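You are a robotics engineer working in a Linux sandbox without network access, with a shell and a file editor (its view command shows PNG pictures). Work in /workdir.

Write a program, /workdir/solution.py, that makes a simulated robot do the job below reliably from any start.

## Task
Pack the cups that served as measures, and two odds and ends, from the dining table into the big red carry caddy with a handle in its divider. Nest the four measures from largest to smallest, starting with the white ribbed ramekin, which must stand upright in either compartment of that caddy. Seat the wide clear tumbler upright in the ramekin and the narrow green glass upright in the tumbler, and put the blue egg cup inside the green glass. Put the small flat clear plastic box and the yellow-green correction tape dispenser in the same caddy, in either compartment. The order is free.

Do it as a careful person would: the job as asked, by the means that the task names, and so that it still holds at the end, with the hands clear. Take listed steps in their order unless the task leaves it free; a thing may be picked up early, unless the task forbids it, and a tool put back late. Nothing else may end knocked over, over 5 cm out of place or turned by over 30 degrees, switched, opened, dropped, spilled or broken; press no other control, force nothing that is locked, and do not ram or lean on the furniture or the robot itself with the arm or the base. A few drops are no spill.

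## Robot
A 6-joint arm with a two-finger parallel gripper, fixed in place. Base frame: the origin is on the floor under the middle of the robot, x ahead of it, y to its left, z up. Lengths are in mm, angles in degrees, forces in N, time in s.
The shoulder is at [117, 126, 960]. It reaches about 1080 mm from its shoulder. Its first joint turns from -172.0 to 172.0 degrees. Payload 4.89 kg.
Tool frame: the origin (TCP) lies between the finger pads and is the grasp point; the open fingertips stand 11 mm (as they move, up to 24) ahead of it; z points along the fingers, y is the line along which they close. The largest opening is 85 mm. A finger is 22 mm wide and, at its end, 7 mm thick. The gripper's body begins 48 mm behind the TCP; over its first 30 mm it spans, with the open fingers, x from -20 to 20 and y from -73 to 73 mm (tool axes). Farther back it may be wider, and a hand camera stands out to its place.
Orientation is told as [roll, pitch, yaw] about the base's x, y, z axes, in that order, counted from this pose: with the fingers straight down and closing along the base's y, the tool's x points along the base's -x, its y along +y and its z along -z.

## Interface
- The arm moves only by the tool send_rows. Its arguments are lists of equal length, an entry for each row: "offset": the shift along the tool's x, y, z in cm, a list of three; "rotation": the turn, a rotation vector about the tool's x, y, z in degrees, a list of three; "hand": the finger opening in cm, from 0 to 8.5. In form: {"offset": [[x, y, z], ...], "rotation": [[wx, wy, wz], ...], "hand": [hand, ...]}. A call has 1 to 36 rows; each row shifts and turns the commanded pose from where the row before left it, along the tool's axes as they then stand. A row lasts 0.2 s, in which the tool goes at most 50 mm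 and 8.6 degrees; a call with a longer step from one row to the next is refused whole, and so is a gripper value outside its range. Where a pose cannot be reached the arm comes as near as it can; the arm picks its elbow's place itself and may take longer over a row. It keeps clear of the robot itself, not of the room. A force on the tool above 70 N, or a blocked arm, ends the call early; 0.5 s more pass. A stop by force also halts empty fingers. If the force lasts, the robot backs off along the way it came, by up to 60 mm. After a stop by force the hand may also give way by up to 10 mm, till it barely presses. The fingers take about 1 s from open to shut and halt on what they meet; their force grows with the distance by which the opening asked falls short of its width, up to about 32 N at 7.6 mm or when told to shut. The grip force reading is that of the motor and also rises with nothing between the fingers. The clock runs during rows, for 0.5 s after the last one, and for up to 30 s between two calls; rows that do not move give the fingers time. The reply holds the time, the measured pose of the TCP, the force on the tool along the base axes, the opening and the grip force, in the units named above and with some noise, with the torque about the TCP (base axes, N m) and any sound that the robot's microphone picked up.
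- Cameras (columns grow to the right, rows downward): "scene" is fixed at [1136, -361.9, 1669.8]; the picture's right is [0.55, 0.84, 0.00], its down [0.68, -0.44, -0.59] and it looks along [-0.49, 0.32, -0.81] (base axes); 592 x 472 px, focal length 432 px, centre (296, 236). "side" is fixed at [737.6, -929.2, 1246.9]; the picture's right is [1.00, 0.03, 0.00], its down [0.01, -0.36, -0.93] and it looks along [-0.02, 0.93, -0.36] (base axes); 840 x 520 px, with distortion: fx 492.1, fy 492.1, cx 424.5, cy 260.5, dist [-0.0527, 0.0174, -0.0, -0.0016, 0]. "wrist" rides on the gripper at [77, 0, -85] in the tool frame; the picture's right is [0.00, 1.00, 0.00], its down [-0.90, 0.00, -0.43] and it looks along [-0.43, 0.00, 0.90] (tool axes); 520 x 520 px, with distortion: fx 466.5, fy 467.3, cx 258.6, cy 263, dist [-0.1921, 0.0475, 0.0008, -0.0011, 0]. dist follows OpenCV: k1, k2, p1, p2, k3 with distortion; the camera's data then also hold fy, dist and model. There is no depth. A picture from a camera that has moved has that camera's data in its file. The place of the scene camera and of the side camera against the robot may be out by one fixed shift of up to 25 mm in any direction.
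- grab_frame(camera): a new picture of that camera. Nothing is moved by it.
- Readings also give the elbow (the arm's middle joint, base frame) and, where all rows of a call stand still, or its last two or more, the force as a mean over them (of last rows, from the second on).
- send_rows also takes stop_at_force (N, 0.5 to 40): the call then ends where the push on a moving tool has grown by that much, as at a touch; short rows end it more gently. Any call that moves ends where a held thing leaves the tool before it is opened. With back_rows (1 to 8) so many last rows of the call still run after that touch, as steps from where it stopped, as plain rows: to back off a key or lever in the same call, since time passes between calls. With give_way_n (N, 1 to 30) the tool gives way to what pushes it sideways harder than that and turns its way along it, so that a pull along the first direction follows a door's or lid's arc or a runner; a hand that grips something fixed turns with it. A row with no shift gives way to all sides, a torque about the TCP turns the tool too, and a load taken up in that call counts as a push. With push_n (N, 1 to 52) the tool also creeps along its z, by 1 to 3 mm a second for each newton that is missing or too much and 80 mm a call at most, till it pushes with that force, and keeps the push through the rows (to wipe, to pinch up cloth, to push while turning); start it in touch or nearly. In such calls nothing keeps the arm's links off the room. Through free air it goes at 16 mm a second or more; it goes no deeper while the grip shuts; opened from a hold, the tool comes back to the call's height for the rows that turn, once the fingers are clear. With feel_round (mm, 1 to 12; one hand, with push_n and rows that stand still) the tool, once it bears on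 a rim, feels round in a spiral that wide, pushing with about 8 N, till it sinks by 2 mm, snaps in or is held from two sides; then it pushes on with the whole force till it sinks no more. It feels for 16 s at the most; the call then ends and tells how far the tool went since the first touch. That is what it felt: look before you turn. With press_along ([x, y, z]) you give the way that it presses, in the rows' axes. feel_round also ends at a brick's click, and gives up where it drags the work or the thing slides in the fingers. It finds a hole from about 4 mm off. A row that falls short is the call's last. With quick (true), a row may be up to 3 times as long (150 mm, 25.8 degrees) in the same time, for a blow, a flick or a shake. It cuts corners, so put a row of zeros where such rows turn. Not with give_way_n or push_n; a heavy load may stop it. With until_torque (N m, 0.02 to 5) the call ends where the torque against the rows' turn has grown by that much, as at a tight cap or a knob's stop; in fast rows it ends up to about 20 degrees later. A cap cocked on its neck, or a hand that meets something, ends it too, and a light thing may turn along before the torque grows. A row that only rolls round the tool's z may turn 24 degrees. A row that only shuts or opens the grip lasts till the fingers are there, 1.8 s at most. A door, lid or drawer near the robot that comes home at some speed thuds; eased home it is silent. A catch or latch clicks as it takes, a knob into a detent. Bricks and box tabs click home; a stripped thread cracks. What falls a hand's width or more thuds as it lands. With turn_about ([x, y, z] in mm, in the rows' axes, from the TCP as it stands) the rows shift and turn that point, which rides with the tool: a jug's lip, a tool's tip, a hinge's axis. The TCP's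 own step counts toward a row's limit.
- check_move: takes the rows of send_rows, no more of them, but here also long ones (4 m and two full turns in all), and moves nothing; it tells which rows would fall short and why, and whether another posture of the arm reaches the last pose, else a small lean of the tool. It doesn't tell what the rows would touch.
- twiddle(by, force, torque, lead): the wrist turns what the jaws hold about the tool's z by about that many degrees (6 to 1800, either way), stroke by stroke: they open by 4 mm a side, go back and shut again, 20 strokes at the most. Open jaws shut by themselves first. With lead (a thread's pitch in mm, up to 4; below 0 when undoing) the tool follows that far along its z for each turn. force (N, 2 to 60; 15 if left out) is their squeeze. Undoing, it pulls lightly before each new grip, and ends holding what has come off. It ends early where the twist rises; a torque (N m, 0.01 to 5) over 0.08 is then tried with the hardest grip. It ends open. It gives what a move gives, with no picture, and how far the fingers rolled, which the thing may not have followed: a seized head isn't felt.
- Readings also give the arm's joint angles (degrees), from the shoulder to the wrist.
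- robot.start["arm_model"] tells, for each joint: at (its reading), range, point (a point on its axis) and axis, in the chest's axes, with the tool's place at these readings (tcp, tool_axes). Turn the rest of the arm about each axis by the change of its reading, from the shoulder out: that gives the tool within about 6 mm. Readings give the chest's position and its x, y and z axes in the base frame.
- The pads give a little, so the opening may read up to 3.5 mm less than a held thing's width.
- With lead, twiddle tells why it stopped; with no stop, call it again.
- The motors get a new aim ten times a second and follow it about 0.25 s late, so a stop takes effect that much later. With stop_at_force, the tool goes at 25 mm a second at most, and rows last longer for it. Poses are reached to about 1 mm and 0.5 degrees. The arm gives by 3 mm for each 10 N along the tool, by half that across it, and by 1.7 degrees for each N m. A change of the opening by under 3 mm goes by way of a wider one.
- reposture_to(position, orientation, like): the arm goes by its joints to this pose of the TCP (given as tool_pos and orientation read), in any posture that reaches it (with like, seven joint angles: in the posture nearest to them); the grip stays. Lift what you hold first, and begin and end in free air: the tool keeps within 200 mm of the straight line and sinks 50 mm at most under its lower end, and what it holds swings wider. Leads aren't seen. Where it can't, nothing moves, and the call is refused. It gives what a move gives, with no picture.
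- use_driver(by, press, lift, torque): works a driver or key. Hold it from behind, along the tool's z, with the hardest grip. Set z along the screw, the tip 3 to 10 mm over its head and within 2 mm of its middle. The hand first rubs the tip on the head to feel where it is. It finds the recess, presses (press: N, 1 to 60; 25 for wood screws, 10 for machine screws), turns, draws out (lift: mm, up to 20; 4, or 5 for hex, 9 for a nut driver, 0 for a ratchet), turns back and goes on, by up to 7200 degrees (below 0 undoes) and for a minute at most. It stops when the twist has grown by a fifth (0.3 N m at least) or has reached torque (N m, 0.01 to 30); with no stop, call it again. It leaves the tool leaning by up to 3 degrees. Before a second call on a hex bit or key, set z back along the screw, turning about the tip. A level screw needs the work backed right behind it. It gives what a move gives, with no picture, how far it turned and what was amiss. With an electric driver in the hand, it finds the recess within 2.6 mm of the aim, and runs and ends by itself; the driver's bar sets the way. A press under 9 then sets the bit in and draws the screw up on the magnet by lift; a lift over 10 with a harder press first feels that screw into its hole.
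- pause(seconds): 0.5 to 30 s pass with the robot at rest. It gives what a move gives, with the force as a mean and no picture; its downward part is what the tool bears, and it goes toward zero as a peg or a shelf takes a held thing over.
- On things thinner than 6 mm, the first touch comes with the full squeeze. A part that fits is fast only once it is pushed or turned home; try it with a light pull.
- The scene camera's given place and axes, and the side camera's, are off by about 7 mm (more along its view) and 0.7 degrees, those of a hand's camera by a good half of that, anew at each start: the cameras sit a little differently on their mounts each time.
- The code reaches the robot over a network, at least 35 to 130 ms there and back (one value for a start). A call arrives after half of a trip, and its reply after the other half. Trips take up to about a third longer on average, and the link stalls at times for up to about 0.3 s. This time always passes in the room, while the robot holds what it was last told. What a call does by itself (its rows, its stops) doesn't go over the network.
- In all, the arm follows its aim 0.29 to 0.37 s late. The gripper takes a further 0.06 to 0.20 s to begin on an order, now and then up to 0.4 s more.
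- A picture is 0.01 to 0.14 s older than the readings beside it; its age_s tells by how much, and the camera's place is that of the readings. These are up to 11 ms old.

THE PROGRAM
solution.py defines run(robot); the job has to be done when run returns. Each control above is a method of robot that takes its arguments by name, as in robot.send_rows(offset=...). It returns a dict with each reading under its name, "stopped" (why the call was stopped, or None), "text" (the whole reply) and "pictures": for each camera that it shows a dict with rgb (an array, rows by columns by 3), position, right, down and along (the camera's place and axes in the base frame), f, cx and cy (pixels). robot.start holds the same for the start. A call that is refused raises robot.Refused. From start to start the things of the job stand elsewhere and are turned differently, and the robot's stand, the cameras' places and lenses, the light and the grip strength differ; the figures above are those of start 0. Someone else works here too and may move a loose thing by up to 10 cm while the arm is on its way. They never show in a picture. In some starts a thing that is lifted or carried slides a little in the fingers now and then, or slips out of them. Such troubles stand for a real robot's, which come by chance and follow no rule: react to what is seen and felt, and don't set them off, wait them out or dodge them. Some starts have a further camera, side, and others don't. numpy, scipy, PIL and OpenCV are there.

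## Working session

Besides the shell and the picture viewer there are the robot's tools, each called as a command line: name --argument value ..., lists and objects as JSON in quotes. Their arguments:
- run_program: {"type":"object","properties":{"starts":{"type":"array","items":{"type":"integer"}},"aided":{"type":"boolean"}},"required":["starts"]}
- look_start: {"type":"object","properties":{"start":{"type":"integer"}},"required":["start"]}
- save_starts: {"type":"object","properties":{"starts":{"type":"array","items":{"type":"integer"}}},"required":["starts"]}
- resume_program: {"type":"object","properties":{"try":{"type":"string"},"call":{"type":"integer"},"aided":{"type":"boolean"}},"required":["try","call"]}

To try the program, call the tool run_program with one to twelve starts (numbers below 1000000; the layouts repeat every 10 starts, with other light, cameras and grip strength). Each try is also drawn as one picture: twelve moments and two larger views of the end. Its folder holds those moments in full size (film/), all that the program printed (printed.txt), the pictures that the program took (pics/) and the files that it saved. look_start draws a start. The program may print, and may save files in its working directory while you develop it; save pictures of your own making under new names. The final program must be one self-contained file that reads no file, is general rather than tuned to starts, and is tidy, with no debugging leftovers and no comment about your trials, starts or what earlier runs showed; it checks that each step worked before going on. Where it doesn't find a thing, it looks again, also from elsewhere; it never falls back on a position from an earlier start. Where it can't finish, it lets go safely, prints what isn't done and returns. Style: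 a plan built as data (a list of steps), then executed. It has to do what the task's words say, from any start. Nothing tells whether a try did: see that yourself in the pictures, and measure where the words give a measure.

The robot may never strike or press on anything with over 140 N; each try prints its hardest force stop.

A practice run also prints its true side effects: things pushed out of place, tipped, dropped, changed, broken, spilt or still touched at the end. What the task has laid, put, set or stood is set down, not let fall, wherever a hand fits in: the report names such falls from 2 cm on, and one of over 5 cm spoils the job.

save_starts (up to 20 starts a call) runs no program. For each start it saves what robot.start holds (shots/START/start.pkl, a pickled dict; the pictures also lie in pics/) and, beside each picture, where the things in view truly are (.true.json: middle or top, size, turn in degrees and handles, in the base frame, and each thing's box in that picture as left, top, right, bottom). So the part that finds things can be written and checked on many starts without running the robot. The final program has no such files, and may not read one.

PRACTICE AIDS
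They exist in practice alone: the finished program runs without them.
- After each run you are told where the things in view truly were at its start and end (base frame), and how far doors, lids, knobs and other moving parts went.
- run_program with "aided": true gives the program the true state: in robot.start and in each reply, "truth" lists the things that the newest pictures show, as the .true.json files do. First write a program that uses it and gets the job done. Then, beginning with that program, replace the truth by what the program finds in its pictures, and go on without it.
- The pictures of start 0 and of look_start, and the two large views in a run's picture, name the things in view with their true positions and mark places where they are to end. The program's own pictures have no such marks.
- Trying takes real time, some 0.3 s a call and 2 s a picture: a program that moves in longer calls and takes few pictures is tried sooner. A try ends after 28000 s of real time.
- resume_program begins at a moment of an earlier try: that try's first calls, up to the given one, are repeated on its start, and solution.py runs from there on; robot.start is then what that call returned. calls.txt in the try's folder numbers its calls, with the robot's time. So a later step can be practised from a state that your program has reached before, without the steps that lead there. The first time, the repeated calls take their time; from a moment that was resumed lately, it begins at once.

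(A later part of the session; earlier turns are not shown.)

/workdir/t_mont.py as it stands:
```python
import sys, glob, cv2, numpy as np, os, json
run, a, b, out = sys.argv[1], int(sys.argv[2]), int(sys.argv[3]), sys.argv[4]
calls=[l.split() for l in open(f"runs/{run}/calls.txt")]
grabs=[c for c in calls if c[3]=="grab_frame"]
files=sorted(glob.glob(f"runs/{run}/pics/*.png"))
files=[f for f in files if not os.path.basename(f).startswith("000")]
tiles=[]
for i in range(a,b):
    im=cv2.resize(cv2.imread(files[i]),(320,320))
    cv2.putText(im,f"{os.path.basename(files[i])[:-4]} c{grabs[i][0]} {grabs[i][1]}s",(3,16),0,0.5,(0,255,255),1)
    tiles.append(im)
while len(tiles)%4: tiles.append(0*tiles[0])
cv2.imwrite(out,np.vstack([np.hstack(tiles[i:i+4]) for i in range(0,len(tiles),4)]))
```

View /workdir/v/m64.png

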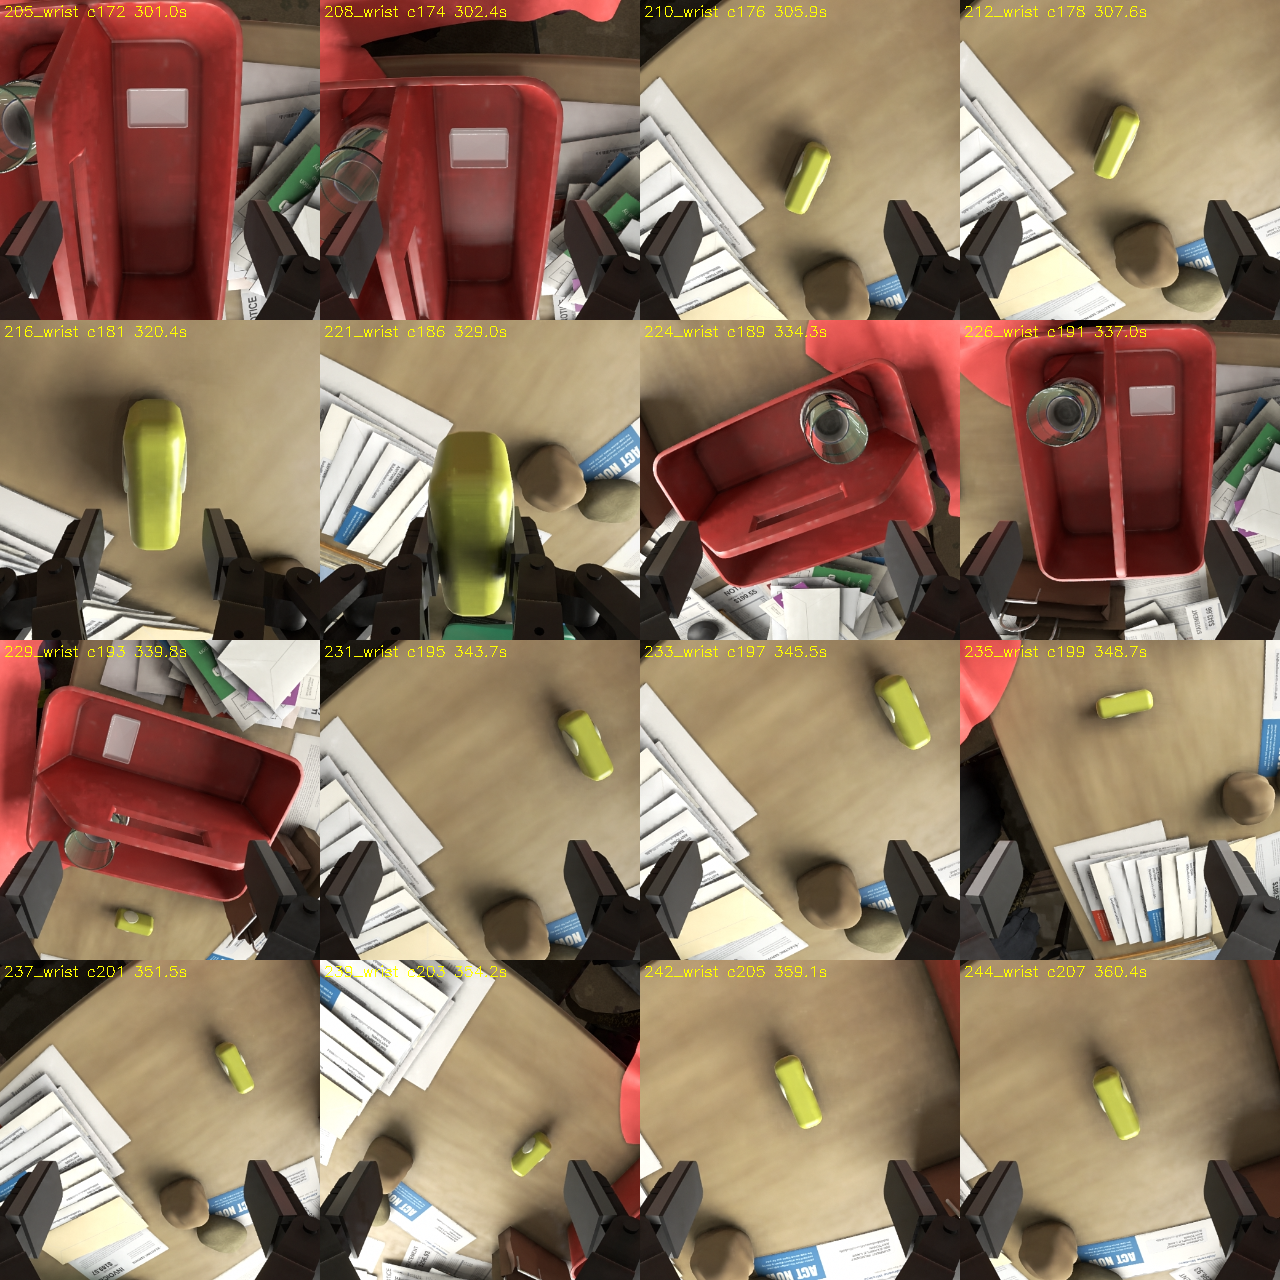

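View /workdir/v/m69.png

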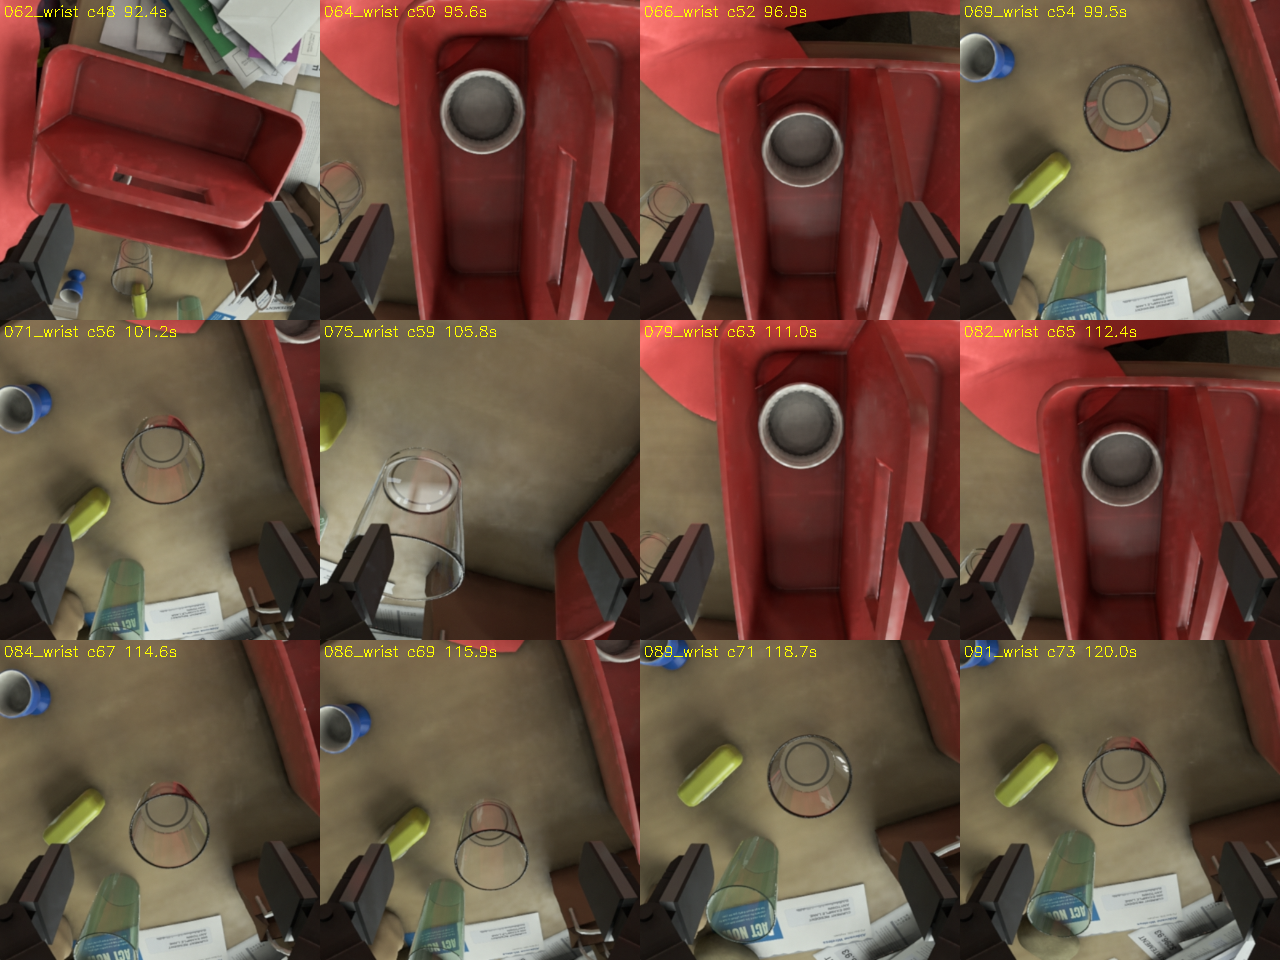

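View /workdir/v/m62.png

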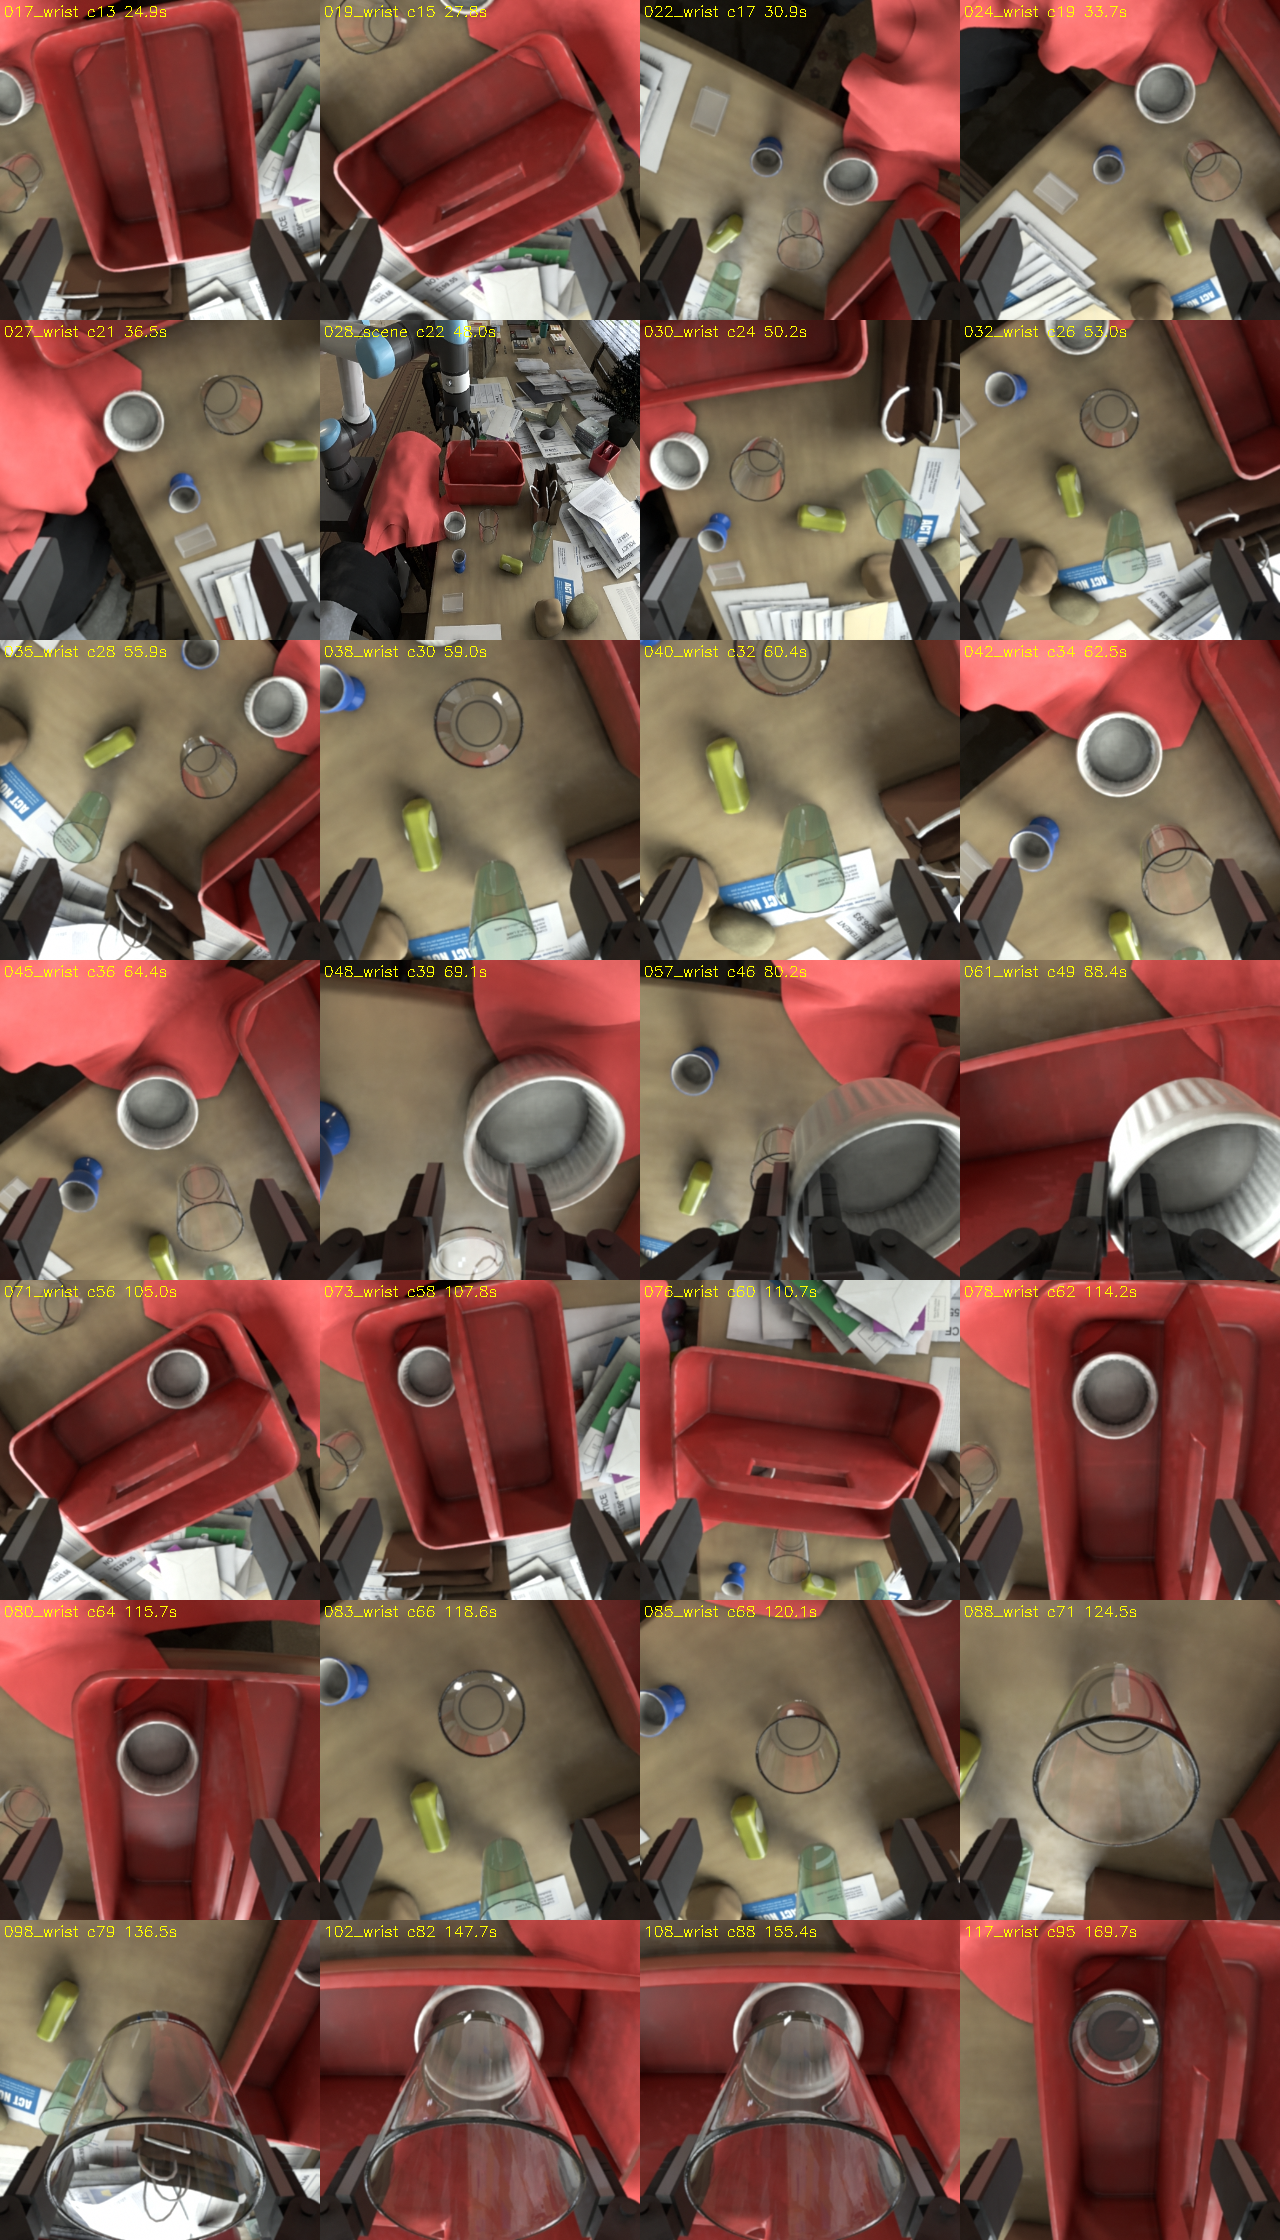

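View /workdir/v/m68.png

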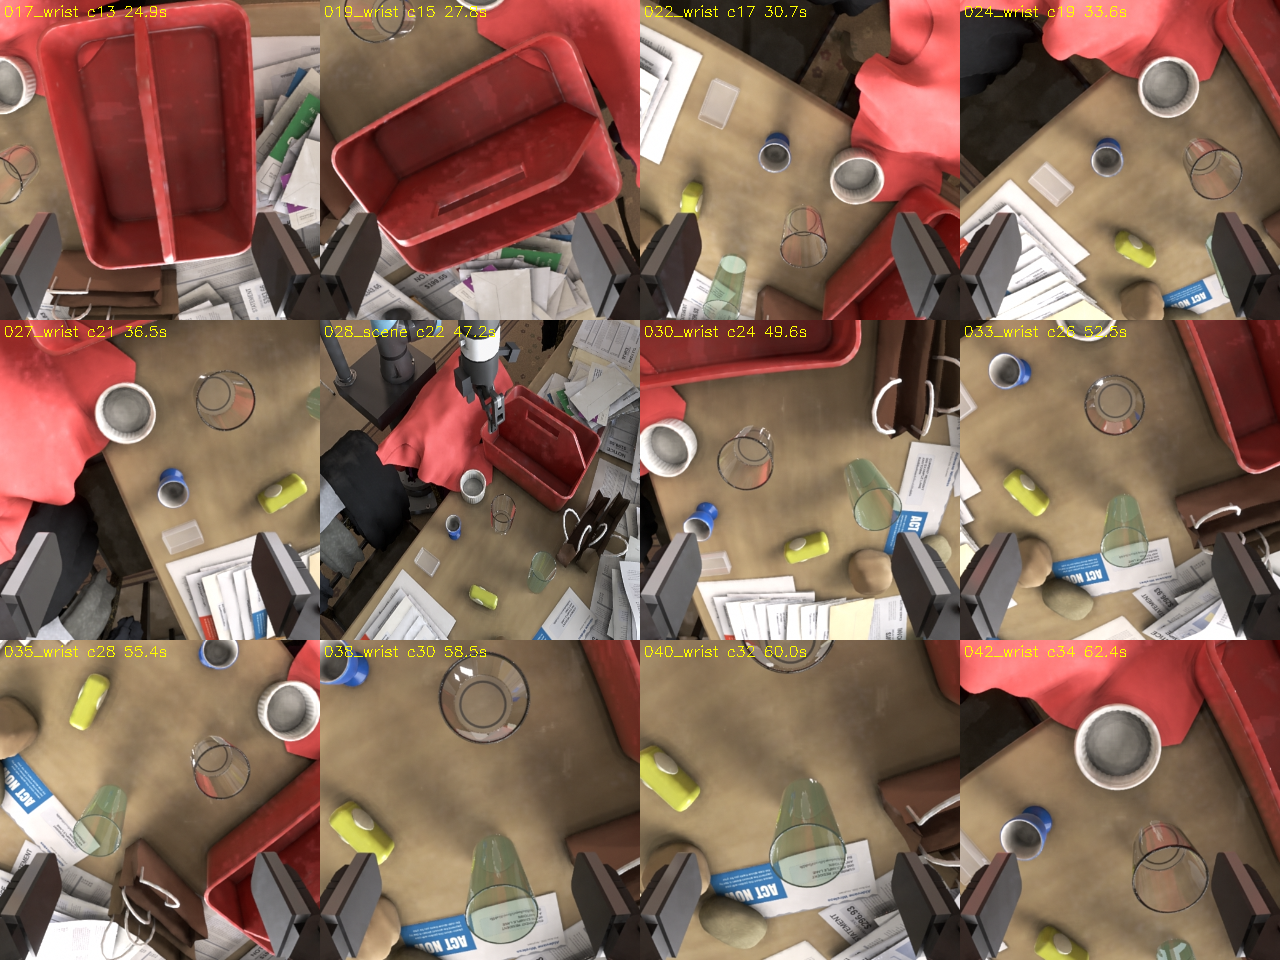

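```bash
cd /workdir && python3 t_mont.py 020_start65 59 75 v/m65.png; cmp solution.py runs/020_start71/solution.py && echo "same file as run"; grep -nE "open\(|pickle|np\.load|imread|truth|import os" solution.py || echo "no file reads"
```

```text
same file as run
no file reads
```

View /workdir/v/m65.png

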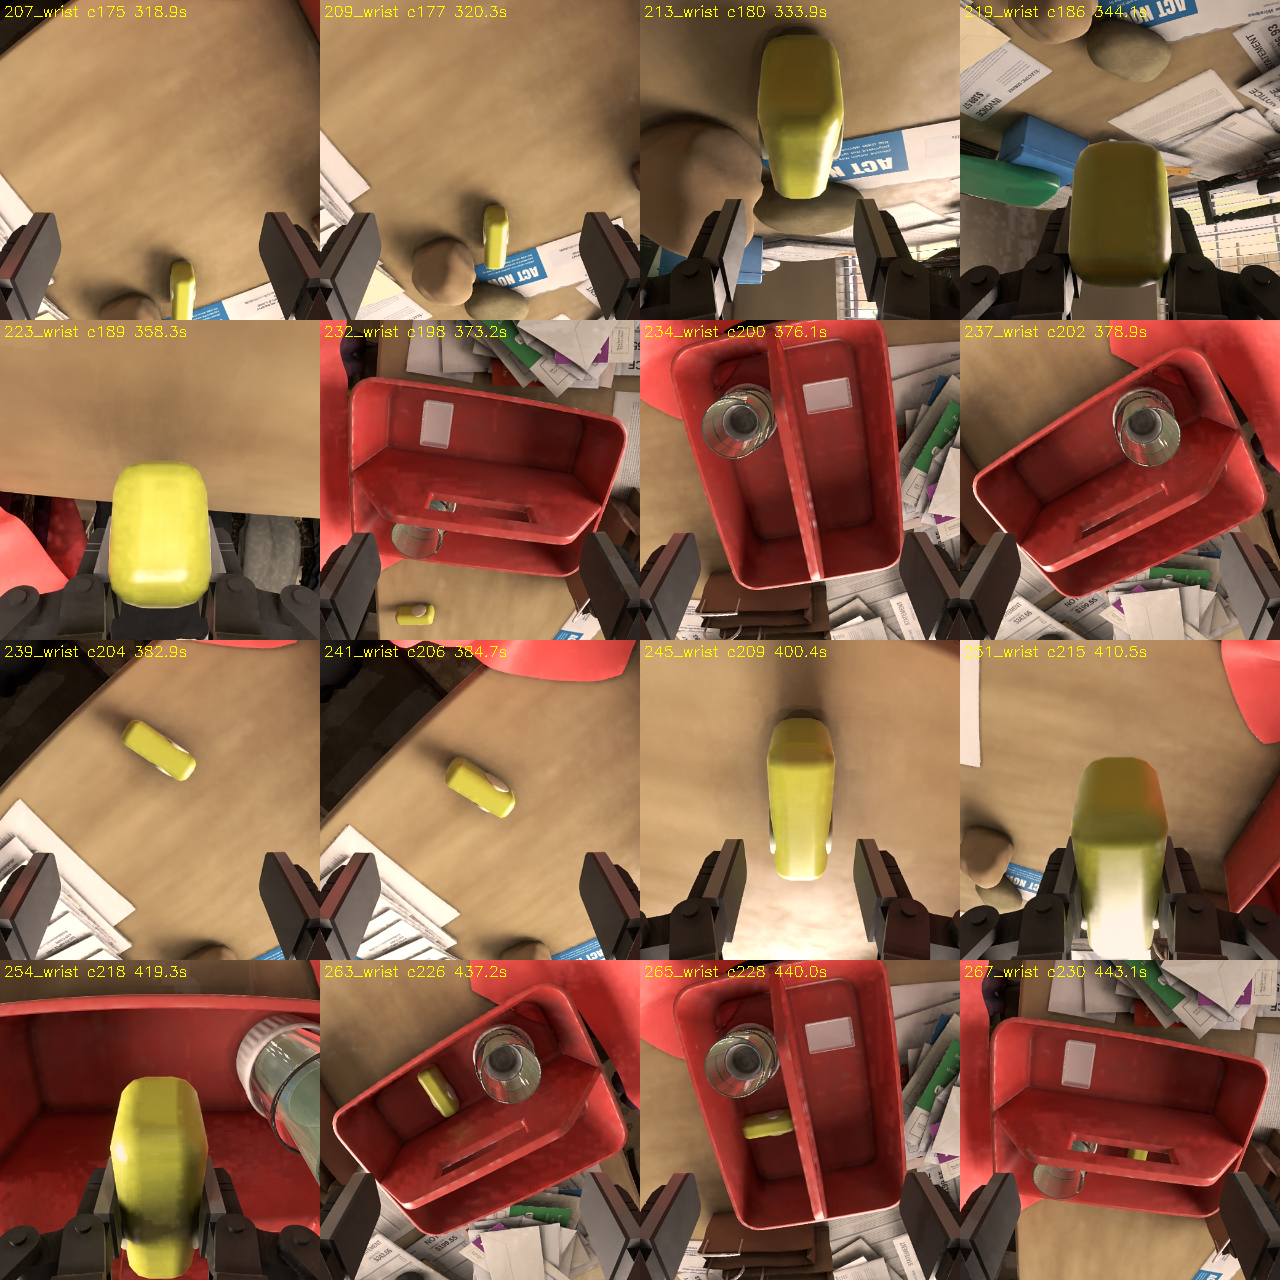

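View /workdir/runs/020_start63/film.png

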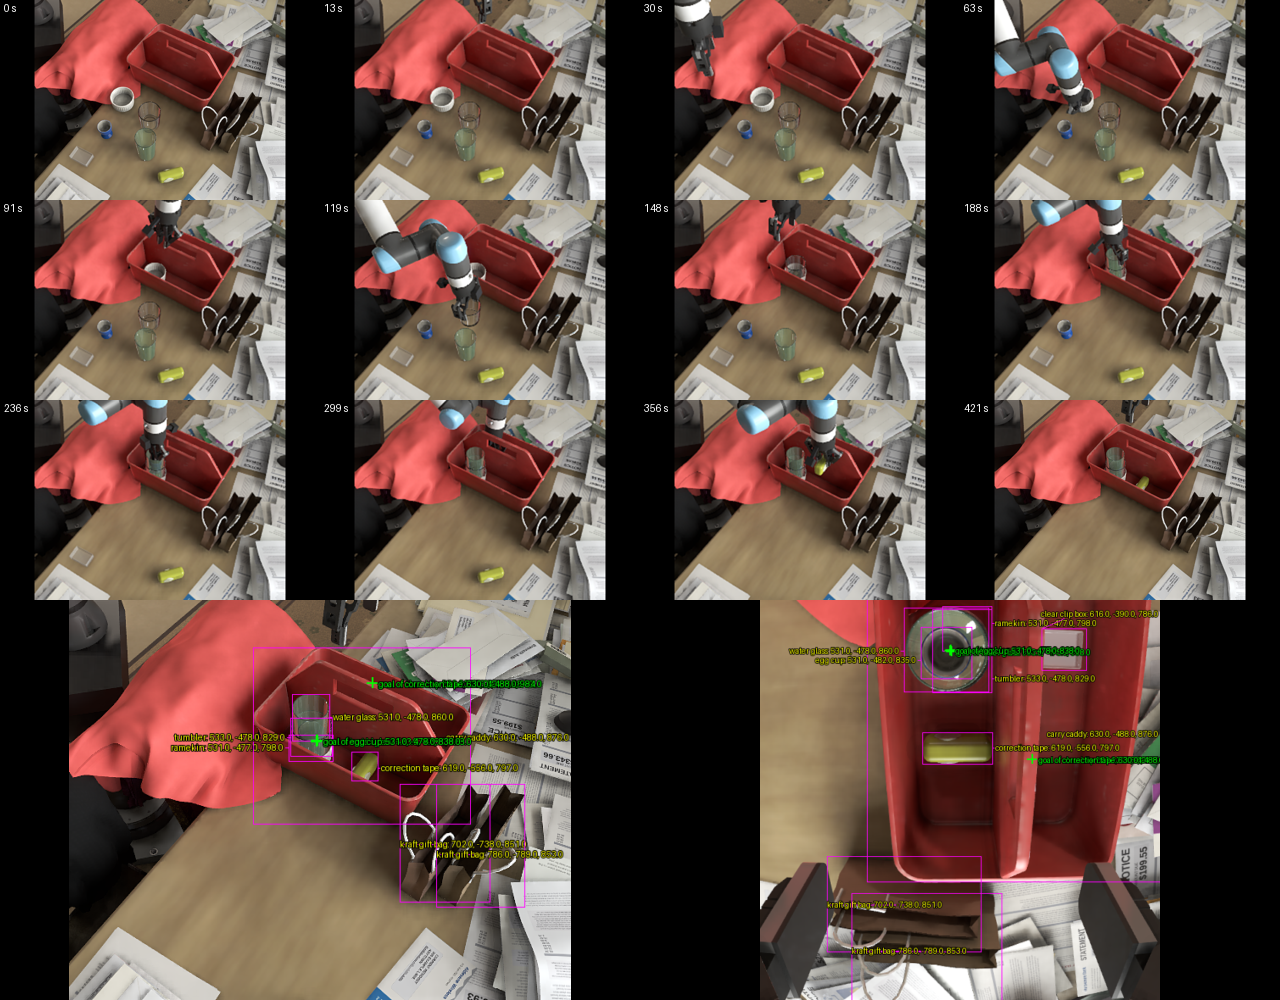

